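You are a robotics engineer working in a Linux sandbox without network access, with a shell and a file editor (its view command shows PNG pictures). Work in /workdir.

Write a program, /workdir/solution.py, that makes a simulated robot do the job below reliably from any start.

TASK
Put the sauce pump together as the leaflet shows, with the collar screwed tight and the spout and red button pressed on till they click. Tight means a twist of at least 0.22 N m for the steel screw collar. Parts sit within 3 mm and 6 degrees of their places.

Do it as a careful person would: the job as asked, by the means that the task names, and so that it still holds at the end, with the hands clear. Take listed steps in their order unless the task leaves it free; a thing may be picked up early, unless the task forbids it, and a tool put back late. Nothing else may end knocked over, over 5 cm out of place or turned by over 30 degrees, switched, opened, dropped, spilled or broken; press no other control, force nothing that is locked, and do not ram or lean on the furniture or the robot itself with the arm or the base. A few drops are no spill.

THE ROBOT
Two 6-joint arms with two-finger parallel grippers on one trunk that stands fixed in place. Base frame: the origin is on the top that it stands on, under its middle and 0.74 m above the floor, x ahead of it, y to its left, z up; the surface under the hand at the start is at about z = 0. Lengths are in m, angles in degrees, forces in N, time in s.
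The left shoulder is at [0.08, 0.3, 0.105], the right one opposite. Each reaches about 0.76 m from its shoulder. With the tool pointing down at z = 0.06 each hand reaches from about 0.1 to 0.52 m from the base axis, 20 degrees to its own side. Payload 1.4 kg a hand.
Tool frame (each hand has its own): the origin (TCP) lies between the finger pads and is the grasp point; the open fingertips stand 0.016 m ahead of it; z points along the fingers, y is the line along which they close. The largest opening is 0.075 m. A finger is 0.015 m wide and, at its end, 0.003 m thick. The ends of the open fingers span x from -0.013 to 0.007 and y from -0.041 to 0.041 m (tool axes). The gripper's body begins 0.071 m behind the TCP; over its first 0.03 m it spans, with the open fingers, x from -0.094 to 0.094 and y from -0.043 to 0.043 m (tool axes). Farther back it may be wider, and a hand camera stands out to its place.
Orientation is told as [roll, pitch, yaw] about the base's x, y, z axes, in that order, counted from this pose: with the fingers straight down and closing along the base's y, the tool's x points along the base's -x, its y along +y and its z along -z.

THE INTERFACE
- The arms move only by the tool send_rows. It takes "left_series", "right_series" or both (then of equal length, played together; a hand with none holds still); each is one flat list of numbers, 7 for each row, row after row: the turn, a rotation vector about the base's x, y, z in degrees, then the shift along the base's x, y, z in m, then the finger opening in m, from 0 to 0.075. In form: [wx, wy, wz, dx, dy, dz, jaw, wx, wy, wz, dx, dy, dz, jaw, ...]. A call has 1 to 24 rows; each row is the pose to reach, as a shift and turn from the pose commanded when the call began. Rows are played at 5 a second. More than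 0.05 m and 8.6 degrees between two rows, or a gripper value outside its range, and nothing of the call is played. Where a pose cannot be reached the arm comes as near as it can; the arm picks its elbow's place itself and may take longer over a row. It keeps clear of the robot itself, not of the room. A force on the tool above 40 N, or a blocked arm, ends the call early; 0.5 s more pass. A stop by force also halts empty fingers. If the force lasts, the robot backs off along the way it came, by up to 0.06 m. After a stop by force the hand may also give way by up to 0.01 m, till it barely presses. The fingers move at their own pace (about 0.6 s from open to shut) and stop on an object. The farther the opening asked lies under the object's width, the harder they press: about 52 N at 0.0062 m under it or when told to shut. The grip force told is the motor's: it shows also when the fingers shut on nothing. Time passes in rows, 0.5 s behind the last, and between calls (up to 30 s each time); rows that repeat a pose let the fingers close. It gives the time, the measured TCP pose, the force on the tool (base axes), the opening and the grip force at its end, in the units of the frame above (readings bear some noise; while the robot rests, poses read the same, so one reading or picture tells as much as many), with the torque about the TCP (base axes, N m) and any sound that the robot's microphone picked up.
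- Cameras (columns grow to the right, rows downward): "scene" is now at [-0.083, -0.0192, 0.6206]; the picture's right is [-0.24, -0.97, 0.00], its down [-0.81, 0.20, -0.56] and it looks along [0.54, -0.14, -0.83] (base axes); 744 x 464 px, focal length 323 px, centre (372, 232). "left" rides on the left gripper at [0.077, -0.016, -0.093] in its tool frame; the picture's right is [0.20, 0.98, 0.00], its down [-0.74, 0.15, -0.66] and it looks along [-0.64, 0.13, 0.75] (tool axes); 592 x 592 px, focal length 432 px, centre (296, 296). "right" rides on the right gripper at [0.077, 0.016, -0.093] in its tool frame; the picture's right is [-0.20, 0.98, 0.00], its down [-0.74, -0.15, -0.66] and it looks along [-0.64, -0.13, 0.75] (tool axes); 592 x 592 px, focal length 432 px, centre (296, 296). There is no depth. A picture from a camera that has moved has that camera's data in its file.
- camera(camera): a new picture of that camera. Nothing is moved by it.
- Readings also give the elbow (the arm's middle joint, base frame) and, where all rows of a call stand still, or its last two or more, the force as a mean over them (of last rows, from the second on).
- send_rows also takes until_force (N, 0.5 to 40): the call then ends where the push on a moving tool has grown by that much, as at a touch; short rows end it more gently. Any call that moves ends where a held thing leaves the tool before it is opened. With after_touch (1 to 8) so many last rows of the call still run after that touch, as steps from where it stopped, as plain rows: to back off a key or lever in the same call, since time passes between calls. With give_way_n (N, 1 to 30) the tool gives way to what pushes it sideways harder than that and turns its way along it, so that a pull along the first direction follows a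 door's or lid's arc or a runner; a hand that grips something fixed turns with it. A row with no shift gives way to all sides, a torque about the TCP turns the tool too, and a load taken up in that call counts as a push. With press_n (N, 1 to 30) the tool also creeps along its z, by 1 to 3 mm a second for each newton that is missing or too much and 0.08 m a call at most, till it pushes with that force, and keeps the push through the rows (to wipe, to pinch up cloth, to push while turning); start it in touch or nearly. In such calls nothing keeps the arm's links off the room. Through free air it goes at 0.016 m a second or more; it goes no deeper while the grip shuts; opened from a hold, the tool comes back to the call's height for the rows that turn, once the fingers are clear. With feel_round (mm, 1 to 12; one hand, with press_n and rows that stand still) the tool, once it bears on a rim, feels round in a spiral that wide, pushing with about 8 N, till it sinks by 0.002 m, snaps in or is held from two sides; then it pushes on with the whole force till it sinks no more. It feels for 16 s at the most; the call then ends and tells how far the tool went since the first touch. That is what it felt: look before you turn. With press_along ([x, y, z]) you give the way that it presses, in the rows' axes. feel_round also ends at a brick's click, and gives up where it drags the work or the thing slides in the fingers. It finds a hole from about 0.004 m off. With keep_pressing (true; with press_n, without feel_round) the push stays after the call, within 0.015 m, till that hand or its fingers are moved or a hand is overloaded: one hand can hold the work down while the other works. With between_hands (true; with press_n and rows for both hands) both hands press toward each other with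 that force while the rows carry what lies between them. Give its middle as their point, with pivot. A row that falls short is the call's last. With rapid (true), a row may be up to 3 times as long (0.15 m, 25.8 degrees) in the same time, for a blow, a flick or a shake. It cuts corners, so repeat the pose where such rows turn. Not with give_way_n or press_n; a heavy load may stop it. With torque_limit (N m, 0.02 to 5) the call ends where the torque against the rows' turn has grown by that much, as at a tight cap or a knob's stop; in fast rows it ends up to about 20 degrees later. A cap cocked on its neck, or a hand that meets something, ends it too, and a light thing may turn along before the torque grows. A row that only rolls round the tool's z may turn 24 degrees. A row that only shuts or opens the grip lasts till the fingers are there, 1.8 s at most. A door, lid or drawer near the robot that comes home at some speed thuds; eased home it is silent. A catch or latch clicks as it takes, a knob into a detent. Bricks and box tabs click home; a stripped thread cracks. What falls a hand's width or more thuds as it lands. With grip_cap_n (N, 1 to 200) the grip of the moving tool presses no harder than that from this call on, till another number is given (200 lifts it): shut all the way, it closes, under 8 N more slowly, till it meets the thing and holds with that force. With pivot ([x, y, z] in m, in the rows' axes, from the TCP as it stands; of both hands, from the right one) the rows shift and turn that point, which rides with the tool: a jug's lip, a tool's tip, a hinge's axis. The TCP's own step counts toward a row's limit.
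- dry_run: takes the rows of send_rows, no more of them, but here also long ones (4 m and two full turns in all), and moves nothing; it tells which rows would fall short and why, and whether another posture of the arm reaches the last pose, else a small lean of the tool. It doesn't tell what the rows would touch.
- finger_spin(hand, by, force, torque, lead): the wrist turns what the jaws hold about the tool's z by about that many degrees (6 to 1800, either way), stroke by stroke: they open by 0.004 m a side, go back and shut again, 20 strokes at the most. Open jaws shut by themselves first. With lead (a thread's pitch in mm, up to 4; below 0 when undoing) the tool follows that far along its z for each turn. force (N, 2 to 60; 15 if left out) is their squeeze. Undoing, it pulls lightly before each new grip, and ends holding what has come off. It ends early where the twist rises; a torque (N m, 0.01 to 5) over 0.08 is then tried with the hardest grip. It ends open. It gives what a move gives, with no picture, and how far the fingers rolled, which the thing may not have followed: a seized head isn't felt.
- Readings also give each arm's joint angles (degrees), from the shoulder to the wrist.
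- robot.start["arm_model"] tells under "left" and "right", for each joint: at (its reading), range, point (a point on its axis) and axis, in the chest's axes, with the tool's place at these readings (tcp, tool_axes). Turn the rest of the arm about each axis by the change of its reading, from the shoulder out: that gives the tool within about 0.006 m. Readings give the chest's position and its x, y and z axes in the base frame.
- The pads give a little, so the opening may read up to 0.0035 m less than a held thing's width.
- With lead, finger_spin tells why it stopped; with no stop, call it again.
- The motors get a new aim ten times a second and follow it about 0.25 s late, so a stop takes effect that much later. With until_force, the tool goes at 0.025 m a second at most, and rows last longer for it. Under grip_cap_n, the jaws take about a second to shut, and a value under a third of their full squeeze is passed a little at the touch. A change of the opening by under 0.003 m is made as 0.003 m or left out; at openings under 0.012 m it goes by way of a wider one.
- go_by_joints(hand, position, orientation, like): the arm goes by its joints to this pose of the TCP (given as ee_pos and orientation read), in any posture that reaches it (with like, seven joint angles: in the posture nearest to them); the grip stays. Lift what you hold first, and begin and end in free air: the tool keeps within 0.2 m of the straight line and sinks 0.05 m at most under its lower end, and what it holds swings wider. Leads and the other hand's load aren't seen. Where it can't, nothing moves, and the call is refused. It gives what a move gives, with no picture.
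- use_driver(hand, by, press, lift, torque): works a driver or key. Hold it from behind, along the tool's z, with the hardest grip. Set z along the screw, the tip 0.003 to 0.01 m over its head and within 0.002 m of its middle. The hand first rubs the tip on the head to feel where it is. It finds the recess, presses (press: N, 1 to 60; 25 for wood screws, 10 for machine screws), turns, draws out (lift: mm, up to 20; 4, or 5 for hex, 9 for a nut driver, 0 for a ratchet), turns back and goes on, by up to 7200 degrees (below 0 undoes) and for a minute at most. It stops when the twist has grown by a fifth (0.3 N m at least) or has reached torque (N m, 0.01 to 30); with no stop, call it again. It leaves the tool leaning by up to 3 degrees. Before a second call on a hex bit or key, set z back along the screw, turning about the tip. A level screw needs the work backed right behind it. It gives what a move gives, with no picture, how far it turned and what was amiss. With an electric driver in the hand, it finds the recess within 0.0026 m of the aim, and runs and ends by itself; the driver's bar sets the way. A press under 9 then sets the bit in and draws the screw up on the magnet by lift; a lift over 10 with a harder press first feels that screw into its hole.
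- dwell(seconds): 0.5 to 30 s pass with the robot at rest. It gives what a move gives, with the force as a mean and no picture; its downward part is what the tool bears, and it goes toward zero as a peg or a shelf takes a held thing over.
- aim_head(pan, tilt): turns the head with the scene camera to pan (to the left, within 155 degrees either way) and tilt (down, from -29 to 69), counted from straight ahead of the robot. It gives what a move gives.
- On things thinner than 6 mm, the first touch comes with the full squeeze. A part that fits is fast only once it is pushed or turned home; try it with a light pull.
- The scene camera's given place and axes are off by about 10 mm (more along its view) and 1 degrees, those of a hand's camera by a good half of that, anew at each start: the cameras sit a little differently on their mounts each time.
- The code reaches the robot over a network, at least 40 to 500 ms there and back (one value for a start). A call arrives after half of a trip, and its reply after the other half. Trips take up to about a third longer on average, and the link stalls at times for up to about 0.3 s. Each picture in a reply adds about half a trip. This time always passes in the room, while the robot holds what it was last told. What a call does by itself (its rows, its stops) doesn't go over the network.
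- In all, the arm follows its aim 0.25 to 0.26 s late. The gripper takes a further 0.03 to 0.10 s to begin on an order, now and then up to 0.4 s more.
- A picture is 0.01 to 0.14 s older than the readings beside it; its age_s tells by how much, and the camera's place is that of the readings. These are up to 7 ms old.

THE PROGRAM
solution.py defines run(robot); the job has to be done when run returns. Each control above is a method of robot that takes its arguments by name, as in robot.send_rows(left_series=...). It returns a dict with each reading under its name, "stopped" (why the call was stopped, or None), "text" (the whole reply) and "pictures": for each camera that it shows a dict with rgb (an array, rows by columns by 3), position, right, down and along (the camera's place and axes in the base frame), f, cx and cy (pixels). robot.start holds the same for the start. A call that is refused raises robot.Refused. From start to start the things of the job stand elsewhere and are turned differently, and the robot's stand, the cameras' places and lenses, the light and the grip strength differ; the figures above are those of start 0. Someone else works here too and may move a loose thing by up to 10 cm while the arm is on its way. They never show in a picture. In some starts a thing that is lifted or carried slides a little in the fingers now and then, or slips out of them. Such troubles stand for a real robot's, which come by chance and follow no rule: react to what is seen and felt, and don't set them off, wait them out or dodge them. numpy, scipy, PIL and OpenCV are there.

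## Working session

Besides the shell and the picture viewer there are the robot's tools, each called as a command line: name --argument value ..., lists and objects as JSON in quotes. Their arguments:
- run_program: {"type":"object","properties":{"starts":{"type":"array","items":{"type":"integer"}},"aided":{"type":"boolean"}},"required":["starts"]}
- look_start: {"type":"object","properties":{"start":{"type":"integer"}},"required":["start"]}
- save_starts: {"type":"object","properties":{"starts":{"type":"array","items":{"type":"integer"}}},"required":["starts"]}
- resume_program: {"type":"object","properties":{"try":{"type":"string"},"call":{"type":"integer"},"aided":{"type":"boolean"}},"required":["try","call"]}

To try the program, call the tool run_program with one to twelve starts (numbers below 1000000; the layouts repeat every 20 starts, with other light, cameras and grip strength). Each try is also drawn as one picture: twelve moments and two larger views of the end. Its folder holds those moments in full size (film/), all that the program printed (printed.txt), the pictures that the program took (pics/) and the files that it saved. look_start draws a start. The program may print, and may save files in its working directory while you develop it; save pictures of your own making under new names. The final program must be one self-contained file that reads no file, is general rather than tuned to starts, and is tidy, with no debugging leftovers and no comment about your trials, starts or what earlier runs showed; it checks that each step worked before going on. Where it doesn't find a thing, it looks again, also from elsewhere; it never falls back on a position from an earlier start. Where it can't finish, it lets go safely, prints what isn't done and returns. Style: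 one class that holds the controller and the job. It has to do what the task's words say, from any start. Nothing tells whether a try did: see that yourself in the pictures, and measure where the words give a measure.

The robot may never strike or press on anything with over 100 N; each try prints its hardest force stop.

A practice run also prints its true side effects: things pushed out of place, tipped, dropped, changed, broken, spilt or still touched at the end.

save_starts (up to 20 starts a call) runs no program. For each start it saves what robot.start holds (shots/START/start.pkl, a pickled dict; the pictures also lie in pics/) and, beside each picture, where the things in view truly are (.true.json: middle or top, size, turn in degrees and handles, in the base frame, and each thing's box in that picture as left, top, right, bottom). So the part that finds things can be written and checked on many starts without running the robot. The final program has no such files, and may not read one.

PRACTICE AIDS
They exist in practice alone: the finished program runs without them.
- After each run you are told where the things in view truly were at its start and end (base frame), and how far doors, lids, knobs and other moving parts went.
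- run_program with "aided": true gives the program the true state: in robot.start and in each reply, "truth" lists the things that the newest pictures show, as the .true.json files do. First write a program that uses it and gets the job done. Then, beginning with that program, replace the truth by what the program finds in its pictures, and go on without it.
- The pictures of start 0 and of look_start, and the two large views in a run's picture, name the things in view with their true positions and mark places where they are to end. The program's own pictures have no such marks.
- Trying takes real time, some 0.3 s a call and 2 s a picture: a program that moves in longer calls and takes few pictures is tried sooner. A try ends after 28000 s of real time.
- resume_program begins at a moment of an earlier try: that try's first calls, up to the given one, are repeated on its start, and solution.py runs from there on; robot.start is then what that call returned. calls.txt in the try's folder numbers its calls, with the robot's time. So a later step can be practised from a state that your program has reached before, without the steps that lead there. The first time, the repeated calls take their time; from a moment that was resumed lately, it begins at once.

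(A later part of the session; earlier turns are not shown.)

```bash
cd /workdir && cat src/c_motion.py src/d_see.py
```

```text
# ------------------------------------------------------------------------------------------ the robot

def stance(hand, swing, reach, height, lean, roll=0):
    """A tool pose told from the arm's foot; swing and roll count towards the other arm."""
    swing, roll = -SIDE[hand] * swing, -SIDE[hand] * roll
    return pose(arm_foot(hand) + spin(Z, swing) @ (reach * X) + height * Z, tool_turn(swing, lean) @ spin(Z, roll))


PARKED, TUCKED = (0, 0.26, 0.35, 53), (0, 0.15, 0.24, 35)
SURVEY = ((25, 0.22, 0.24, 27, 0), (65, 0.24, 0.23, 27, 40), (62, 0.43, 0.25, 38, 0), (45, 0.31, 0.22, 23, -40))
LOOKOUTS = ((-30, 0.18, 0.2, 20, 80), (-10, 0.22, 0.2, 15, 100), (10, 0.22, 0.2, 15, 100), (70, 0.18, 0.2, 30, 100),
            (70, 0.4, 0.2, 20, 0), (60, 0.28, 0.2, 15, -20), (20, 0.28, 0.2, 15, 20))
BACK_OFF, LIFT = pose(-0.06 * Z), pose(0.025 * Z)
WORK_PLACE = (0.28, 0)
HOVER = 0.02
CLEAR = 20  # how clearly a thing has to show for a search to end
NECK = 0.137 * Z
MAST = beads((0, 0, 0.03), (-0.06, 0, 0.5), 10, 0.085)
STIFFNESS = np.radians([80, 80, 80, 10, 10, 10])  # N m for each degree
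FRICTION = np.array([0.1, 0.18, 0.18, 0.16, 0.16, 0.12])
FINDING_ORDER = ("lid", "jar", "button", "piston", "spout", "barrel", "collar", "rest", "spring")
LANDMARKS = ("board", "leaflet")
SCENE_SPREAD = np.array([0.01, 0.01, 0.015, 1, 1, 1])
ARM_SPREAD = np.array([1, 0.7, 0.7, 5, 1, 3, 0.003, 0.003, 0.003])
PLAY_SPREAD = np.array([0.001, 0.001, 0.001, 0.3, 0.3, 0.3])
DRIFT_SPREAD = np.array([0.5, 0.3, 0.3, 0.4, 0.4, 0.4, 0.002, 0.002, 0.002])
PUMP_SPREAD = np.array([0.003, 0.003, 0, 0, 0, 2])
SEAT_SPREAD = np.array([0.002, 0.002, 0.003, 2, 2, 2])
THREAD, PITCH = 0.0095, 0.003
TIGHT = 0.36  # N m: the twist asked for, with a margin for the joints' friction


class PumpBuilder:
    """Holds what is known of the arms and the things, and does the job."""

    def __init__(self, robot):
        self.robot, self.reading = robot, robot.start
        self.opening = dict.fromkeys(SIDE, OPEN)
        self.first_joints = {hand: self.joints(hand) for hand in SIDE}
        self.trim = {hand: np.zeros(9) for hand in SIDE}  # six joint offsets and a shift of the arm
        self.calibrated = dict(self.trim)  # the trim that suits all postures
        self.told_mount = {hand: inv(self.read_tool(hand)) @ told_pose(robot.start["pictures"][hand]) for hand in SIDE}
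        self.mount = {"scene": np.eye(4), **self.told_mount}
        self.aimed = dict(self.first_joints)  # the joint readings that each arm was last sent to
        self.heading = dict.fromkeys(SIDE, np.zeros(6))  # the way that each joint last turned
        self.things = {}  # name: pose
        self.refuted = {}  # name: places where a close look didn't show the thing
        self.misses = []  # the hands and tool poses with which taking a part went wrong
        self.daring = 0  # how much nearer than usual a hand may come to its own arm
        self.built = []  # the names of the parts that are in their places
        self.load = None  # the hand that holds a part, its name, and its pose in the tool frame
        self.onlookers = tuple(SIDE)  # the two cameras that see the pump's top
        self.label_vote = 0  # how surely the jar's label is on the side where its pose has it
        self.clicks = 0
        self.failures = 0  # at the present part
        self.chance = np.random.default_rng(0)

    # ---- readings and true poses

    def act(self, control, **arguments):
        self.reading = getattr(self.robot, control)(**arguments)
        self.clicks += any(sound in self.reading.get("heard", "") for sound in ("click", "snap"))
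        if self.load and self.reading[self.load.hand + "_width"] < 0.6 * self.load.width - 0.001:
            hand, name, self.load = self.load.hand, self.load.name, None
            raise RuntimeError(f"the {name} slipped out of the {hand} hand")
        return self.reading["stopped"] or "out of reach" in self.reading["text"]

    def read_tool(self, hand):
        turn = Rotation.from_euler("xyz", self.reading[hand + "_orientation"], degrees=True).as_matrix()
        return pose(self.reading[hand + "_ee_pos"], turn @ tool_turn(0, 0))

    def joints(self, hand):
        return inverse(pose(-arm_foot(hand)) @ self.read_tool(hand))

    def shift(self, hand, trim):
        """The shift that goes with an arm's joint offsets, which leave the start place of the tool about as read."""
        first = self.first_joints[hand]
        return trim[..., 6:] + (forward(first)[0] - forward(first + trim[..., :6])[0])[..., :3, 3]

    def arm(self, hand, joints, step=0):
        """The true tool pose and the true ends of the links at these joint readings."""
        trim = self.trim[hand] + step
        shift, (tool, ends) = self.shift(hand, trim), forward(joints + trim[..., :6])
        shares = np.repeat([0, 0.5, 1], [5, 2, 3])[:, None]
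        return pose(arm_foot(hand) + shift) @ tool, arm_foot(hand) + ends + shift[..., None, :] * shares

    def tool(self, hand):
        return self.arm(hand, self.joints(hand))[0]

    def solve(self, hand, tool):
        """The joint readings at which the tool truly has this pose."""
        return inverse(pose(-arm_foot(hand) - self.shift(hand, self.trim[hand])) @ tool) - self.trim[hand][:6]

    # ---- moves

    def play(self, hand, joints, touching=False, **options):
        """Go through these joint readings, one for each row. Tells whether the robot stopped early.

        In free air the rows count from where the tool has got to, which makes up for the arm's sag; in touch they
        count from its last aim. Friction holds each joint back by a little, so one that turns round is given that more.
        """
        if np.isnan(joints).any():
            raise RuntimeError(f"the {hand} hand can't reach that far")
        joints = np.clip(joints, JOINT_LOW, JOINT_HIGH)
        joints = joint_way([self.aimed[hand] if touching else self.joints(hand), *joints, joints[-1]], 0.036)[1:]
        for first in range(0, len(joints), 24):
            start = self.aimed[hand] if touching or first else self.joints(hand)
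            aims, before = np.array(joints[first:first + 24]), self.heading[hand]
            self.aimed[hand] = aims[-1].copy()
            for aim, change in zip(aims, np.diff([start, *aims], axis=0)):
                self.heading[hand] = np.where(np.abs(change) > 0.08, np.sign(change), self.heading[hand])
                aim += (self.heading[hand] - before) * FRICTION
            now, aims = forward(start)[0], forward(aims)[0]
            rows = np.c_[vector_of(aims @ inv(now)), (aims - now)[:, :3, 3], np.full(len(aims), self.opening[hand])]
            if self.act("send_rows", **{hand + "_series": rows.ravel().tolist()}, **options):
                self.heading[hand], self.aimed[hand] = np.zeros(6), self.joints(hand)
                self.tell(hand, 'STOPPED')  # dev
                return True
        return False

    def line(self, hand, tools, step, turn=7):
        """Joint readings, a step and a turn apart at the most, that take the tool along straight lines through these poses."""
        way = [tools[0]]
        for goal in tools[1:]:
            count = 1 + int(max(norm((goal - way[-1])[:3, 3]) / step, norm(vector_of(goal @ inv(way[-1]))) / turn))
            way.extend(between(way[-1], goal, np.arange(1, count + 1) / count))
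        return self.solve(hand, np.array(way[1:]))

    def glide(self, hand, goal, step=0.025):
        """Move the tool in a straight line through free air."""
        return self.play(hand, self.line(hand, [self.tool(hand), goal], step))

    def press(self, hand, joints, point, force=0, **options):
        """Go through these joint readings in touch, with one of the tool's points bearing straight down.

        The joints are springs, so each one's aim is set beyond its place by its share of the force.
        """
        places = carry(self.arm(hand, joints[:, None] + np.eye(7)[:, 1:] / 1000)[0], point)
        levers = np.degrees(places[:, :1, 2] - places[:, 1:, 2]) * 1000
        return self.play(hand, joints + levers * force / STIFFNESS, True, **options)

    def relax(self, hand, weight=0):
        """Stop pushing, or stop bearing a weight, where the hand has got to."""
        self.press(hand, self.joints(hand)[None].repeat(2, 0), np.zeros(3), weight)

    def settle(self, hand, goal, point=(0, 0, 0), within=0.0009):
        """Bring the tool to a pose, and go on correcting till one of its points is near enough. Tells how far off it ends."""
        for _ in range(7):
            self.glide(hand, goal, 0.006)
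            miss = norm(carry(goal - self.tool(hand), point) * (1, 1, 0.5))
            if miss < within:
                break
        return miss


    # ---- seeing

    def look(self, camera):
        view = new_view(camera, self.robot.camera(camera=camera)["pictures"][camera])
        view.joints = {hand: self.joints(hand) for hand in SIDE}
        view.openings = {hand: self.reading[hand + "_width"] for hand in SIDE}
        view.play = np.zeros(6)
        view.n = getattr(self.robot, 'n', 0)  # dev
        self.cover(view)
        return view

    def eye(self, view, steps):
        """The true pose of a view's camera, with trial steps of the calibration and of this view alone."""
        still = np.zeros(6)
        if view.camera == "scene":
            return view.told @ nudged(self.mount["scene"], steps.get("scene", still))
        tool = self.arm(view.camera, view.joints[view.camera], steps.get(view.camera, 0))[0]
        return nudged(tool, view.play + steps.get(id(view), still)) @ self.mount[view.camera]

    def cover(self, view):
        """Mark where the arms are in the way."""
        view.cover[:] = 9
        back = inv(self.eye(view, {}))
        for hand in SIDE:
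            tool, ends = self.arm(hand, view.joints[hand])
            for finger in carry(back @ tool, finger_corners(view.openings[hand]).reshape(-1, 3)).reshape(2, -1, 4, 3):
                for corners in np.concatenate([finger[:-1], finger[1:]], 1):
                    cover_hull(view, corners, 3 if hand == view.camera else 4)
            if hand == view.camera:
                view.cover[-100:] = 0
            else:
                for frame, beads_here in ((tool, body_beads(hand)), (np.eye(4), link_beads(ends))):
                    cover_beads(view, carry(back @ frame, beads_here[:, :3]), np.minimum(beads_here[:, 3] + 0.003, 0.045))

    def moved(self, steps):
        """The things' poses after these steps. What is loose stays on its ground, what is built goes with the pump."""
        frames = dict(self.things)
        for name in frames.keys() & steps.keys():
            frames[name] = nudged(frames[name], steps[name], middle(name))
            if name not in self.built:
                frames[name] = laid(name, frames[name], lowest(name, self.things[name]))
        if "pump" in steps:
            shift = nudged(self.things["jar"], steps["pump"], NECK) @ inv(self.things["jar"])
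            frames.update({name: shift @ frames[name] for name in self.built})
        return frames

    def regripped(self, steps):
        """The held part's pose in the tool frame after these steps."""
        return nudged(self.load.grip, steps.get(self.load.name, np.zeros(6)), inv(self.load.grip)[:3, 3])

    def seen(self, view, steps=None):
        """The poses of all things in the frame of a view's camera."""
        steps = steps or {}
        frames = self.moved(steps)
        if self.load:
            hand = self.load.hand
            frames[self.load.name] = self.arm(hand, view.joints[hand], steps.get(hand, 0))[0] @ self.regripped(steps)
        back = inv(self.eye(view, steps))
        return {name: back @ frame for name, frame in frames.items()}

    def freedom(self, name, shift=0.01):
        """How far a thing's pose may be off, in place and turn."""
        if self.load and name == self.load.name:
            return np.array([0.004, 0.001, 0.004, 1.5, 4, 1.5]) * ((1, 1, 1, 4, 1, 4) if name == "spout" else 1)
        if name in self.built:
            return np.array([0.0003, 0.0003, 0.0005, 0.3, 0.3, 1.5 if name == "lid" else 0.3]) * (name != "jar")
        tip = 10 * (2 < slant(self.things[name]) < 80)
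        return np.array([shift, shift, 0, tip, tip, 10])

    def estimate(self, views, names, reaches, more, start):
        """The steps that fit the named things, and any more unknowns, to the views."""
        spreads = {**{name: self.freedom(name) for name in names}, **more}
        return adjust(lambda trial: [(view, self.seen(view, trial)) for view in views], spreads, names, reaches, start)

    def fit(self, views, names, reaches, more=None, starts=({},)):
        """Fit from each of the starts, and take over the result that the views bear out best."""
        results = [self.estimate(views, names, reaches, more or {}, start) for start in starts]
        steps = max(results, key=lambda result: self.shows(views, names, result)[0] if len(results) > 1 else 0)
        self.things = self.moved(steps)
        self.mount["scene"] = nudged(self.mount["scene"], steps.get("scene", np.zeros(6)))
        self.trim = {hand: self.trim[hand] + steps.get(hand, 0) for hand in SIDE}
        if self.load:
            self.load.grip = self.regripped(steps)
        for view in views:
            view.play = view.play + steps.get(id(view), 0)

    def shows(self, views, names, steps=None):
        """The share of these things' outlines that the views bear out, and the number of points looked at."""
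        shares, counts = np.array([support(view, self.seen(view, steps), name) for view in views for name in names]).T
        return shares @ counts / max(counts.sum(), 1), counts.sum()

    def likely_places(self, name, view, count):
        """Where on and round the board a view has unexplained edges with a thing's colour."""
        places = np.array(list(product(np.arange(-0.25, 0.25, 0.005), np.arange(-0.5, 0.5, 0.005), [BOARD_TOP])))
        places = carry(self.things["board"], places) + middle(name)
        points = carry(inv(self.eye(view, {})), places)
        shown = in_sight(view, points) & (places[:, 0] > 0.08) & (np.abs(places[:, 1]) < 0.56)
        if shown.any():
            scale = zoom(view, pose(np.median(points[shown], 0)))
            free = unexplained(view, self.seen(view)) + np.float32(0.15)
            busy = ramp(norm(np.dstack(slopes(tone(view) - blur(tone(view), 4))), axis=2), 3, 9)
            cue = blur(busy * free, 4 * scale) * suits(view, name, scale) * free
            width = {"jar": 35, "lid": 25, "barrel": 14}.get(name, 9)
            score = sample(blur(cue, width * scale), pixels(view, points)[None])[0] * shown
            for _ in range(count):
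                if score.max() > 0.02:
                    yield places[score.argmax()]
                    score *= norm(places - places[score.argmax()], axis=1) > 0.025 + size(name) / 3

    def guesses(self, name, view, near):
        """Poses in which a thing may rest, near a pose or wherever a view suggests, the likeliest first."""
        step = 0.0015 + 0.043 * size(name)
        shifts, best = pose(square(step, 12 if name in ("barrel", "piston") else 8)), {}
        seen, eye = self.seen(view), self.eye(view, {})
        count = {"collar": 16, "jar": 3, "lid": 3, "button": 3}.get(name, 7)
        for index, place in enumerate(self.likely_places(name, view, count) if near is None else [carry(near, middle(name))]):
            for attitude in attitudes(name, self.things["board"], place, np.degrees(2 * step / size(name))):
                centre, ray = carry(attitude, middle(name)), place - eye[:3, 3]
                base = pose(place + ray * (centre - place)[2] / ray[2] - centre) @ attitude
                score = evidence(view, {**seen, name: inv(eye) @ base}, name, inv(eye) @ shifts @ base, 640 * step)
                kind = index, lowest(name, attitude) > 0.006, slant(attitude) // 12, slant(attitude) > 80 and bearing(attitude[:3, 2]) // 120
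                if score.max() > best.get(kind, (-np.inf,))[0]:
                    best[kind] = score.max(), shifts[score.argmax()] @ base
        ranked = [frame for _, frame in sorted(best.values(), key=lambda guess: -guess[0])]
        return (frame for frame in [near] * (near is not None) + ranked if self.credible(name, frame))

    def credible(self, name, frame):
        """Whether a thing can rest in this pose, and hasn't been looked for there in vain."""
        centre = carry(frame, middle(name))
        return can_rest(name, frame, self.things) and all(norm(centre - place) > 0.02 for place in self.refuted.get(name, ()))

    def refute(self, name, frame):
        """Note that a thing isn't to be had where it was taken to be."""
        self.things.pop(name, None)
        self.refuted.setdefault(name, []).append(carry(frame, middle(name)))

    def find(self, name, views, near=None, least=10):
        """Search the first view for a thing and check the guesses in all views. Tells how clearly it shows, or 0."""
        self.things.pop(name, None)
        results = [(0, None)]
        for guess in list(islice(self.guesses(name, views[0], near), 8)):
            self.things[name] = guess
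            self.fit(views, [name], (12, 8, 4, 3))
            share, count = self.shows(views, [name])
            frame = self.things.pop(name)
            if share > 0.45 and self.credible(name, frame):
                results.append((count * (share - 0.35) * (1.1 if slant(frame) < 1 else 1) * (3 if name == "ball" else 1), frame))
        weight, frame = max(results, key=lambda result: result[0])
        self.note = round(weight)  # dev
        self.say('find', name, views[0].camera, round(weight), frame is not None and frame[:3, 3] * 1000)  # dev
        if weight < least:
            return 0
        self.things[name] = frame
        if name == "jar":
            self.label_vote = 0
            self.read_label(views)
        return weight

    def read_label(self, views):
        """Turn the jar's pose round if these and earlier views have its label on the other side."""
        patch = np.array(list(product(np.linspace(-0.03, 0.03, 9), [-0.0505], np.linspace(0.05, 0.07, 5))))
        vote = self.label_vote
        for view, side in product(views, (1, -1)):
            seen, points = self.seen(view), patch * (1, side, 1)
            facing = max(-side * unit(inv(seen["jar"])[:3, 3] - points[22])[1] - 0.1, 0)
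            red = sample(colours(view)["red"], pixels(view, carry(seen["jar"], points))[None])[0]
            vote += side * facing * ((red - 0.2) * unhidden(view, seen, "jar", points)).mean()
        if vote < 0:
            self.things["jar"] = self.things["jar"] @ turned(Z, 180)
        self.label_vote = abs(vote)

    def find_board(self, view):
        """The board, whose known size also corrects the scene camera, and the leaflet behind it."""
        green = cv2.morphologyEx(np.uint8(colours(view)["green"] > 0.5), cv2.MORPH_OPEN, disc(2))
        _, labels, stats, _ = cv2.connectedComponentsWithStats(green)
        areas = stats[:, cv2.CC_STAT_AREA] * (np.arange(len(stats)) > 0)
        spots = np.argwhere(np.isin(labels, np.flatnonzero(areas > max(areas.max() / 10, 500))))[:, ::-1]
        if not len(spots):
            return False
        centre, _, angle = cv2.minAreaRect(on_level(view, view.told, spots, BOARD_TOP)[:, :2].astype(np.float32))
        self.things["board"] = pose((*centre, 0), spin(Z, wrapped(angle, 90)))
        self.fit([view], ["board"], (20, 12, 6, 4), {"scene": SCENE_SPREAD})
        seen, back, trials = self.seen(view), inv(self.eye(view, {})), []
        for side, yaw in product((-0.2, 0, 0.2), range(-12, 13, 3)):
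            base = pose(self.things["board"][:3, 3] + (0.18, side, 0), spin(Z, yaw))
            frames = pose(square(0.006, 17)) @ base
            score = evidence(view, {**seen, "leaflet": back @ base}, "leaflet", back @ frames, 4)
            trials.append((score.max(), frames[score.argmax()]))
        self.things["leaflet"] = max(trials, key=lambda trial: trial[0])[1]
        self.fit([view], ["board", "leaflet"], (10, 6, 4), {"scene": SCENE_SPREAD})
        return self.shows([view], ["board"])[0] > 0.4

    def search(self, views, names, spreads, blurred_by, count=500):
        """Search at random, ever more finely, for the steps under which the views show the named things."""
        spread = np.concatenate(list(spreads.values()))
        cuts = np.cumsum([len(values) for values in spreads.values()])[:-1]
        best = np.zeros((1, len(spread)))
        for width, softness in ((1, 1), (0.5, 0.75), (0.3, 0.55), (0.15, 0.35), (0.08, 0.2)):
            trials = np.vstack([best, self.chance.choice(best, count) + width * self.chance.normal(size=(count, len(spread)))])
            steps, score = dict(zip(spreads, np.split(trials * spread, cuts, 1))), -(trials ** 2).sum(1) / 4
            for view in views:
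                stacks = {name: np.broadcast_to(frames, (len(trials), 4, 4)) for name, frames in self.seen(view, steps).items()}
                seen = {name: frames[0] for name, frames in stacks.items()}
                score += sum(evidence(view, seen, name, stacks[name], softness * blurred_by) * (1 + 2 * (name in LANDMARKS))
                             for name in names)
            best = trials[np.argsort(-score)[:15]]
        return dict(zip(spreads, np.split(best[0] * spread, cuts)))

    def rough_trim(self, views):
        """Search for an arm's joint offsets: steps under which its views show the known things, or None."""
        hand, names = views[0].camera, list(self.things)
        spread = ARM_SPREAD + np.r_[1, np.zeros(5), 0.01, 0.01, 0]
        spreads = {hand: spread} | dict.fromkeys(names, np.zeros(6)) | {id(view): PLAY_SPREAD for view in views}
        for _ in range(4):
            steps = self.estimate(views, names, (16, 12, 8, 5, 4), spreads, self.search(views, names, {hand: spread}, 14, 1500))
            shares, counts = np.transpose([self.shows([view], names, steps) for view in views])
            self.note += [shares.round(2)]  # dev
            if (counts > 40).sum() > 2 and shares[counts > 40].min() > 0.4:
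                return {key: step for key, step in steps.items() if key not in names}
        return None

    def register(self, view):
        """Correct what is known of a hand's pose, for the posture that it has now, by the things in its view."""
        names, spreads = [name for name in self.things if name != "spring"], {view.camera: DRIFT_SPREAD}
        things, starts = self.things, ({}, self.search([view], names, spreads, 6))
        self.fit([view], names, (10, 7, 5, 3), {name: self.freedom(name) / 10 for name in names} | spreads, starts)
        self.things = things

    def find_pump(self, views, shift, turn):
        """Search the first view for the pump, which may have been shifted and turned by about so much."""
        spreads = {"pump": np.array([shift, shift, 0, 0, 0, turn])}
        starts = {}, *(self.search(views[:1], self.built, spreads, 8 + 200 * shift, 2000) for _ in range(3))
        self.fit(views, self.built, (12, 8, 5, 3), spreads, starts)

    def fit_pump(self, views, names, more=None):
        """Fit the pump, the named parts and the hands' poses to close views. Tells how well the pump shows in them."""
        spreads = dict.fromkeys(SIDE, DRIFT_SPREAD / 2) | dict.fromkeys(LANDMARKS, PLAY_SPREAD)
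        self.fit(views, [*names, *self.built, *LANDMARKS], (6, 4, 3, 3, 2), spreads | {"pump": PUMP_SPREAD} | (more or {}))
        return self.shows(views, self.built)[0]

    def review(self, views):
        """Find anew what the views don't show in its known place; the first is searched. Tells whether a thing moved."""
        before = dict(self.things)
        if self.built and self.missed(views[0], self.built):
            self.find_pump(views, 0.055, 20)
            share, count = self.shows(views, self.built)
            self.say('pump missed', round(share, 2), count, (self.things['jar'] - before['jar'])[:3, 3] * 1000)  # dev
            if share < 0.45 or count < 80:
                self.things = dict(before)
        for name in FINDING_ORDER:
            if name in before and name not in self.built and self.missed(views[0], [name]) and not self.find(name, views):
                self.things[name] = before[name]
        if "ball" in self.things.keys() - set(self.built) and norm((before["ball"] - before.get("rest", 0))[:2, 3]) < 0.008:
            self.things["ball"] = self.things["rest"] @ inv(before["rest"]) @ before["ball"]
        return not all(same_place(name, before[name], self.things[name]) for name in before)

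    def missed(self, view, names):
        """Whether a view should show these things, and doesn't."""
        slack = {view.camera: SCENE_SPREAD / 20} if view.camera == "scene" else {}
        share, count = self.shows([view], names, self.estimate([view], names, (4, 4), slack, {}))
        return count > 12 and share < 0.35

    def calibrate(self, scene, views):
        """Fit both arms' joint offsets, the scene camera and the known things to all these views at once."""
        start = {}
        self.note = []  # dev
        for hand in SIDE:
            start.update(self.rough_trim([view for view in views if view.camera == hand]) or {})
            if hand not in start:
                return False
        spreads = {name: self.freedom(name, 0.05) for name in self.things} | {id(view): PLAY_SPREAD for view in views}
        spreads |= {"scene": SCENE_SPREAD, "left": ARM_SPREAD, "right": ARM_SPREAD}
        self.fit([scene, *views], list(self.things), (8, 6, 4, 3, 3), spreads, [start])
        self.calibrated = dict(self.trim)
        for view in (scene, *views):
            self.cover(view)
        return True
```

```bash
cd /workdir && cat src/e_plan.py src/f_job.py
```

```text
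    # ---- planning

    def hand_beads(self, hand, opening, spare=()):
        """Spheres that wrap a hand and its load, in the tool frame."""
        points = [finger_points(opening)]
        if self.load and self.load.hand == hand and self.load.name not in spare:
            points.append(carry(self.load.grip, np.vstack(skin(self.load.name))))
        heels = [beads((-0.048, y, -0.042), (-0.078, y, -0.064), 3, 0.013) for y in np.array([1, -1]) * (opening / 2 + 0.01)]
        return np.vstack([at_height(np.vstack(points), 0), body_beads(hand), *heels])

    def arm_beads(self, hand, joints, rigid):
        """Centres and radii of the spheres that wrap an arm beyond its shoulder, at each of these joint readings."""
        tools, ends = self.arm(hand, joints)
        centres = np.concatenate([carry(tools, rigid[:, :3]), link_beads(ends)[..., SHOULDER_BEADS:, :3]], -2)
        return centres, np.r_[rigid[:, 3], LINK_RADII[SHOULDER_BEADS:]]

    def gaps(self, hand, joints, opening, spare=(), other=None):
        """At each of these joint readings, the least gap to the floor, to the things and the room, and to the robot.

        other holds the joint readings of the other arm, which is taken as parked without them.
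        """
        centres, radii = self.arm_beads(hand, joints, self.hand_beads(hand, opening, spare))
        floor = (centres[..., 2] - radii - floor_under(self.things["board"], centres, -0.005)).min(1)
        gap = (np.minimum(0.66 - centres[..., 0], 0.56 - centres[..., 1]) - radii).min(1)
        for name in self.things.keys() - {"board", *spare}:
            local = carry(inv(self.things[name]), centres)
            near = (norm(local - middle(name), axis=-1) < size(name) + 0.09).any(0)
            gap = np.minimum(gap, (distance(name, local[:, near], name == "jar") - radii[near]).min(1, initial=9))
        idle, few = OTHER[hand], thinned(radii)
        other = self.solve(idle, stance(idle, *PARKED)) if other is None else other
        points, sizes = self.arm_beads(idle, other, self.hand_beads(idle, OPEN))
        trunk = beads(arm_foot(idle), arm_foot(idle) + 0.2 * Z, 7, 0.082)
        robot = np.vstack([MAST, trunk, np.c_[points, sizes + 0.055][thinned(sizes)]])
        apart = (cdist(centres[:, few].reshape(-1, 3), robot[:, :3]) - robot[:, 3]).min(1)
        apart = (apart.reshape(len(centres), -1) - radii[few]).min(1)
        wide = self.hand_beads(hand, OPEN, spare)  # the robot guards itself against fingers that are wide open
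        own = [own_gap(wide[thinned(wide[:, 3])], *posture) for posture in (forward(joints), self.arm(hand, joints))]
        return np.array([floor, gap, np.minimum(apart, np.min(own, 0) + self.daring)])

    def ease(self, hand, tools, opening, spare=(), other=None):
        """How easily the hand takes each of a stack of tool poses, from 0 for not at all to 1."""
        joints = self.solve(hand, tools).reshape(-1, 6)
        ease = ramp(joint_room(joints), 1, 16)
        reached = np.flatnonzero(ease)
        for first in range(0, len(reached), 100):
            some = reached[first:first + 100]
            floor, *gaps = self.gaps(hand, joints[some], opening, spare, other)
            ease[some] = np.minimum(ease[some], ramp(np.min(gaps, 0), 0.001, 0.014) * (floor > 0))
        return (ease * (1 - np.nan_to_num(np.abs(joints[:, 4:]).sum(1)) / 1500)).reshape(tools.shape[:-2])

    def route(self, hand, goal):
        """Joint readings by way of which the arm gets to a tool pose clear of everything, or None."""
        ends = np.array([self.joints(hand), self.solve(hand, goal)])
        if joint_room(ends[1]) < 0:
            return None
        above = np.clip(self.solve(hand, pose(0.12 * Z) @ np.array([self.tool(hand), goal])), JOINT_LOW, JOINT_HIGH)
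        rises = [(self.solve(hand, stance(hand, *posture)) - ends) * (0, 1, 1, 1, 1, 0) for posture in (PARKED, TUCKED)]
        best = np.inf, None
        for rise, shares in product([*rises, np.nan_to_num(above - ends)], sorted(product((0, 0.2, 0.5, 1), repeat=2), key=sum)):
            stops = [*(ends + rise * np.array(shares)[:, None]), ends[1]]
            way = joint_way([ends[0], *stops], 0.012)
            places = forward(way)[0][:, :3, 3]
            gaps = self.gaps(hand, way, self.opening[hand], other=self.joints(OTHER[hand]))
            need = np.minimum(gaps[:, :1] + 0.15 * norm(places - places[0], axis=1),
                              np.maximum(gaps[:, -1:], 0) + 0.15 * norm(places - places[-1], axis=1))
            lack = (np.minimum(need - 0.002, [[0.03], [0.03], [0.015]]) - gaps).max()
            if lack <= 0:
                return stops
            if lack < best[0] and (gaps > np.minimum(need - 0.01, [[0.012], [0.012], [0]])).all():
                best = lack, stops
        return best[1]

    def seats(self, name):
        """The poses that a part may have on the jar, at the height of the jar's foot."""
        return self.things["jar"] @ turned(Z, np.arange(0, 360, PERIOD.get(name, 10)))

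    def seat_ease(self, hand, name, seats, held):
        """How easily the hand brings a part, held like this, down into each of these seats."""
        heights = np.stack(np.broadcast_arrays(entry(name) + HOVER, release_height(name, held)), -1)
        tools = seats[..., None, :, :] @ pose(heights[..., None] * Z) @ held[..., None, :, :]
        return self.ease(hand, tools, gape(name), (name, *self.built[1:])).min(-1) * ~by_nozzle(held)

    def seating(self, hand, name):
        """How easily the hand seats a part, for each of its holds."""
        grid, liking = holds(name)
        if name == "ball":
            return self.seat_ease(hand, name, self.seats(name), BALL_HOLD).max() * liking
        seats = self.seats(name)[:, None, None] if name in PERIOD else self.things["jar"]
        return self.seat_ease(hand, name, seats, grid).max(0) * liking

    def approaches(self, hand, name, tools):
        """Two tool poses from which to come to each of these holds on a part, along the fingers or from above, and their ease."""
        starts = np.array([tools @ BACK_OFF, LIFT @ LIFT @ tools])
        return starts, np.minimum(self.ease(hand, starts, gape(name), (name,)).T, (1, 0.4)).T

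    def handling(self, hand, name, frame, wish):
        """How easily the hand takes a part from this pose, or sets it down there, for each hold that is wished for."""
        tools, spare = frame @ holds(name)[0], (name, "rest") if name == "ball" else (name,)
        ease = np.minimum(wish, ramp(np.abs(tools[..., 2, 1]), 0.75, 0.1) * (tools[..., 2, 2] < -0.2))
        for missed in (tool for side, tool in self.misses if side == hand):
            unlike = np.maximum(norm((tools - missed)[..., :3, 3], axis=-1) / 0.04, norm(tools - missed, axis=(-2, -1)))
            ease = ease * (0.4 + 0.6 * ramp(unlike, 0.3, 1))
        for step in (tools, LIFT @ tools):
            ease[ease > 0] = np.minimum(ease[ease > 0], self.ease(hand, step[ease > 0], gape(name), spare))
        ease[ease > 0] = np.minimum(ease[ease > 0], self.approaches(hand, name, tools[ease > 0])[1].max(0))
        return ease * (1 - 0.3 * ramp(norm(frame[:3, 3] - arm_foot(hand)), 0.35, 0.65))

    def grasps(self, name, frame, wishes):
        """The ways to take a part from this pose: hand, pose and the merit of each hold, given each hand's wishes."""
        return [(hand, start, self.handling(hand, name, start, wishes[hand])) for hand, start in product(SIDE, alike(name, frame))]

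    def best_grasp(self, name, grasps, worth=1, stopover=None):
        """The best hold among these ways to take a part."""
        hand, start, merits = max(grasps, key=lambda grasp: grasp[2].max())
        best = np.unravel_index(merits.argmax(), merits.shape)
        return SimpleNamespace(merit=merits[best] * worth, hand=hand, start=start, hold=holds(name)[0][best], stopover=stopover)

    def stopovers(self, name, near):
        """Poses in which a part may be set down on free parts of the board, the best places first."""
        board = self.things["board"]
        places = carry(board, square(0.01, 32))
        places = places[floor_under(board, places, 0.065 if name == "jar" else 0.045) > 0]
        others = np.vstack([carry(frame, np.vstack(skin(other))) for other, frame in self.things.items()
                            if other not in (name, "board")])
        room = cdist(places[:, :2], others[:, :2]).min(1) - {"jar": 0.07, "lid": 0.075}.get(name, 0.025)
        score = np.minimum(room, 0.02 if name == "jar" else 0.07) * 2 - norm(places[:, :2] - near, axis=1)
        for _ in range(6):
            place = places[score.argmax()]
            score[norm(places - place, axis=1) < 0.06] = -9
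            for attitude in attitudes(name, board, place, 30):
                frame = pose(place - carry(attitude, middle(name)) * (1, 1, 0)) @ attitude
                level = slant(frame) < 1 or slant(frame) > 80
                if level and min(distance(name, carry(inv(frame), others))) > 0.008:
                    yield frame

    def access(self, jar):
        """How little the pump, standing in this pose, would cramp the arms and keep them from the parts: 1 at best."""
        things, merits = self.things, [3 * (norm(jar[:2, 3] - arm_foot(hand)[:2]) - 0.15) for hand in SIDE]
        for name in things.keys() & PARTS.keys() - {"jar"}:
            self.things = {other: things[other] for other in (name, *LANDMARKS)}
            self.things |= {other: jar @ pose(PARTS[other].seat * Z) for other in list(PARTS)[:list(PARTS).index(name)]}
            merits.append(self.best_grasp(name, self.grasps(name, things[name], dict.fromkeys(SIDE, holds(name)[1]))).merit)
        self.things = things
        return np.prod(0.3 + 0.7 * ramp(np.array(merits), 0, 0.5))

    def best_way(self, name):
        """The best way to take a part: for its seat, or else for a stopover from which it can be taken for its seat."""
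        frame, best = self.things[name], SimpleNamespace(merit=0)
        if name != "jar":
            seating = {hand: self.seating(hand, name) for hand in SIDE}
            best = self.best_grasp(name, self.grasps(name, frame, seating))
        if best.merit < 0.5 and name != "ball":
            taking = self.grasps(name, frame, dict.fromkeys(SIDE, holds(name)[1]))
            limit = min(0.5, 0.69 * self.best_grasp(name, taking).merit)
            for stopover in self.stopovers(name, WORK_PLACE if name == "jar" else (0.32, np.clip(frame[1, 3], -0.2, 0.2))):
                if best.merit >= limit:
                    break
                there = [(hand, start, self.handling(hand, name, stopover, merits)) for hand, start, merits in taking]
                option = self.best_grasp(name, there, 0.7, stopover)
                if option.merit > best.merit and name == "jar":
                    option.merit *= self.access(stopover)
                elif option.merit > best.merit:
                    option.merit = min(option.merit, self.best_grasp(name, self.grasps(name, stopover, seating), 0.7).merit)
                best = max(best, option, key=lambda way: way.merit)
        return best

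    def plan(self, name):
        """How to take a part. Where there is no good way, the hand dares nearer to its arm, which the robot guards itself."""
        for self.daring in (0, 0.005, 0.01):
            best = self.best_way(name)
            if best.merit > 0.08:
                break
        if best.merit <= 0:
            self.refute(name, self.things[name])
            raise RuntimeError(f"no hand can get at the {name}")
        return best

    # ---- skills

    def travel(self, hand, goal):
        """Bring the tool to a pose through free air."""
        self.trim[hand] = self.calibrated[hand]
        stops = self.route(hand, goal)
        if stops is None: self.goal = goal; self.mark('noway')  # dev
        if stops is None or self.play(hand, stops):
            raise RuntimeError(f"the {hand} hand finds no free way")

    def park(self, *hands):
        """Bring these hands out of the way, in whichever order is free."""
        away = [hand for hand in hands if norm((self.tool(hand) - stance(hand, *PARKED))[:3, 3]) > 0.02]
        for hand in sorted(away, key=lambda hand: self.route(hand, stance(hand, *PARKED)) is None):
            self.travel(hand, stance(hand, *PARKED))

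    def withdraw(self, hand):
        """Take the open hand away from what lies between its fingers."""
        up, back = np.array([[0.025, 0, 0.05], [0.035, 0.06, 0]])[..., None] * Z
        goals = pose(up) @ self.tool(hand) @ pose(-back)
        ease = self.ease(hand, goals, self.opening[hand], other=self.joints(OTHER[hand]))
        if ease.any():
            self.glide(hand, goals[np.minimum(ease, 0.6).argmax()], 0.012)

    def grip(self, hand, opening, force=200):
        """Open or shut the fingers where they are, with this force at the most. Tells how far apart they end."""
        self.opening[hand] = opening
        self.act("send_rows", **{hand + "_series": [0, 0, 0, 0, 0, 0, opening] * 2}, grip_cap_n=force)
        return self.reading[hand + "_width"]

    def raise_arms(self):
        """Lift both hands straight up from the table, park them, and point the head at the work place."""
        for hand in SIDE:
            place = self.tool(hand)[:3, 3]
            rising = pose(place + np.linspace(0.02, 0.11, 5)[:, None] * Z, tool_turn(0, [1, 4, 10, 16, 22]))
            self.play(hand, np.minimum(self.solve(hand, rising), JOINT_HIGH - 2))
            self.play(hand, [self.solve(hand, stance(hand, *PARKED))])
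        self.act("aim_head", pan=0, tilt=55)

    def survey(self):
        """Calibrate the arms and cameras by views from well above the table, and find the things."""
        views = []
        for hand in SIDE:
            self.mount[hand] = find_mount(self.look(hand), self.told_mount[hand], self.reading[hand + "_width"])[0]
            for swing, *numbers in SURVEY:
                self.play(hand, [self.solve(hand, stance(hand, swing - 3 * self.failures, *numbers))])
                views.append(self.look(hand))
            self.play(hand, [self.solve(hand, stance(hand, *PARKED))])
        scene = self.look("scene")
        if not (self.find_board(scene) and self.find("lid", [scene]) and self.find("jar", [scene]) and self.calibrate(scene, views)):
            self.things = {}
            raise RuntimeError("the work place isn't as expected")
        for name in FINDING_ORDER:
            self.find(name, [scene, *views])
        for name in FINDING_ORDER:
            if name not in self.things and not any(self.find(name, [view, scene], least=CLEAR) for view in views):
                self.seek(name)
        self.seek("ball")
        self.snap([scene, views[0], views[3]], 'survey')  # dev
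        self.mark('survey')  # dev

    def lookouts(self):
        """Views of the table from one place after another, each with one from the head."""
        self.park(*SIDE)
        yield [self.look("scene")]
        for hand in SIDE:
            for swing, *numbers in LOOKOUTS:
                goal = stance(hand, swing - 4 * (self.failures % 4), *numbers)
                if self.route(hand, goal) is not None:
                    self.travel(hand, goal)
                    view = self.look(hand)
                    self.register(view)
                    yield [view, self.look("scene")]
            self.park(hand)

    def seek(self, name):
        """Look for a thing till it shows clearly, or else go by its best faint sighting. Tells whether it was found."""
        if name == "ball" and "rest" in self.things and self.credible(name, pose(0.01 * Z) @ self.things["rest"]):
            self.things[name] = pose(0.01 * Z) @ self.things["rest"]
            return True
        best = 0, None
        for views in self.lookouts():
            weight = self.find(name, views, least=5)
            if weight > CLEAR:
                return True
            best = max(best, (weight, self.things.pop(name, None)), key=lambda sighting: sighting[0])
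        if best[0]:
            self.things[name] = best[1]
        else:
            self.refuted.pop(name, None)
        return name in self.things

    def confirm(self, name, hand):
        """Measure a part's pose with the hand close to it. Tells whether the part and all else are as planned for."""
        view, scene, planned = self.look(hand), self.look("scene"), self.things[name]
        if self.review([scene]):
            return False
        self.register(view)
        starts = {}, self.search([view], [name], {name: self.freedom(name) / 3}, 3)
        self.fit([view], [name], (8, 5, 3, 3), {hand: DRIFT_SPREAD / 4}, starts)
        fitted, share = self.things[name], self.shows([view], [name])[0]
        self.say('seen', round(share, 2), (fitted - planned)[:3, 3] * 1000, (self.trim[hand] - self.calibrated[hand]) * np.r_[[1] * 6, [1000] * 3])  # dev
        self.snap([view], 'take_' + name)  # dev
        if share < 0.6:
            found = self.find(name, [view, scene], fitted)
            if found and not same_place(name, fitted, self.things[name]):
                return False
            if not found and share < 0.38:
                self.refute(name, planned)
                self.find(name, [view, scene], least=CLEAR)
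                return False
            self.things[name] = fitted
        return same_place(name, planned, fitted, 2.5)
```

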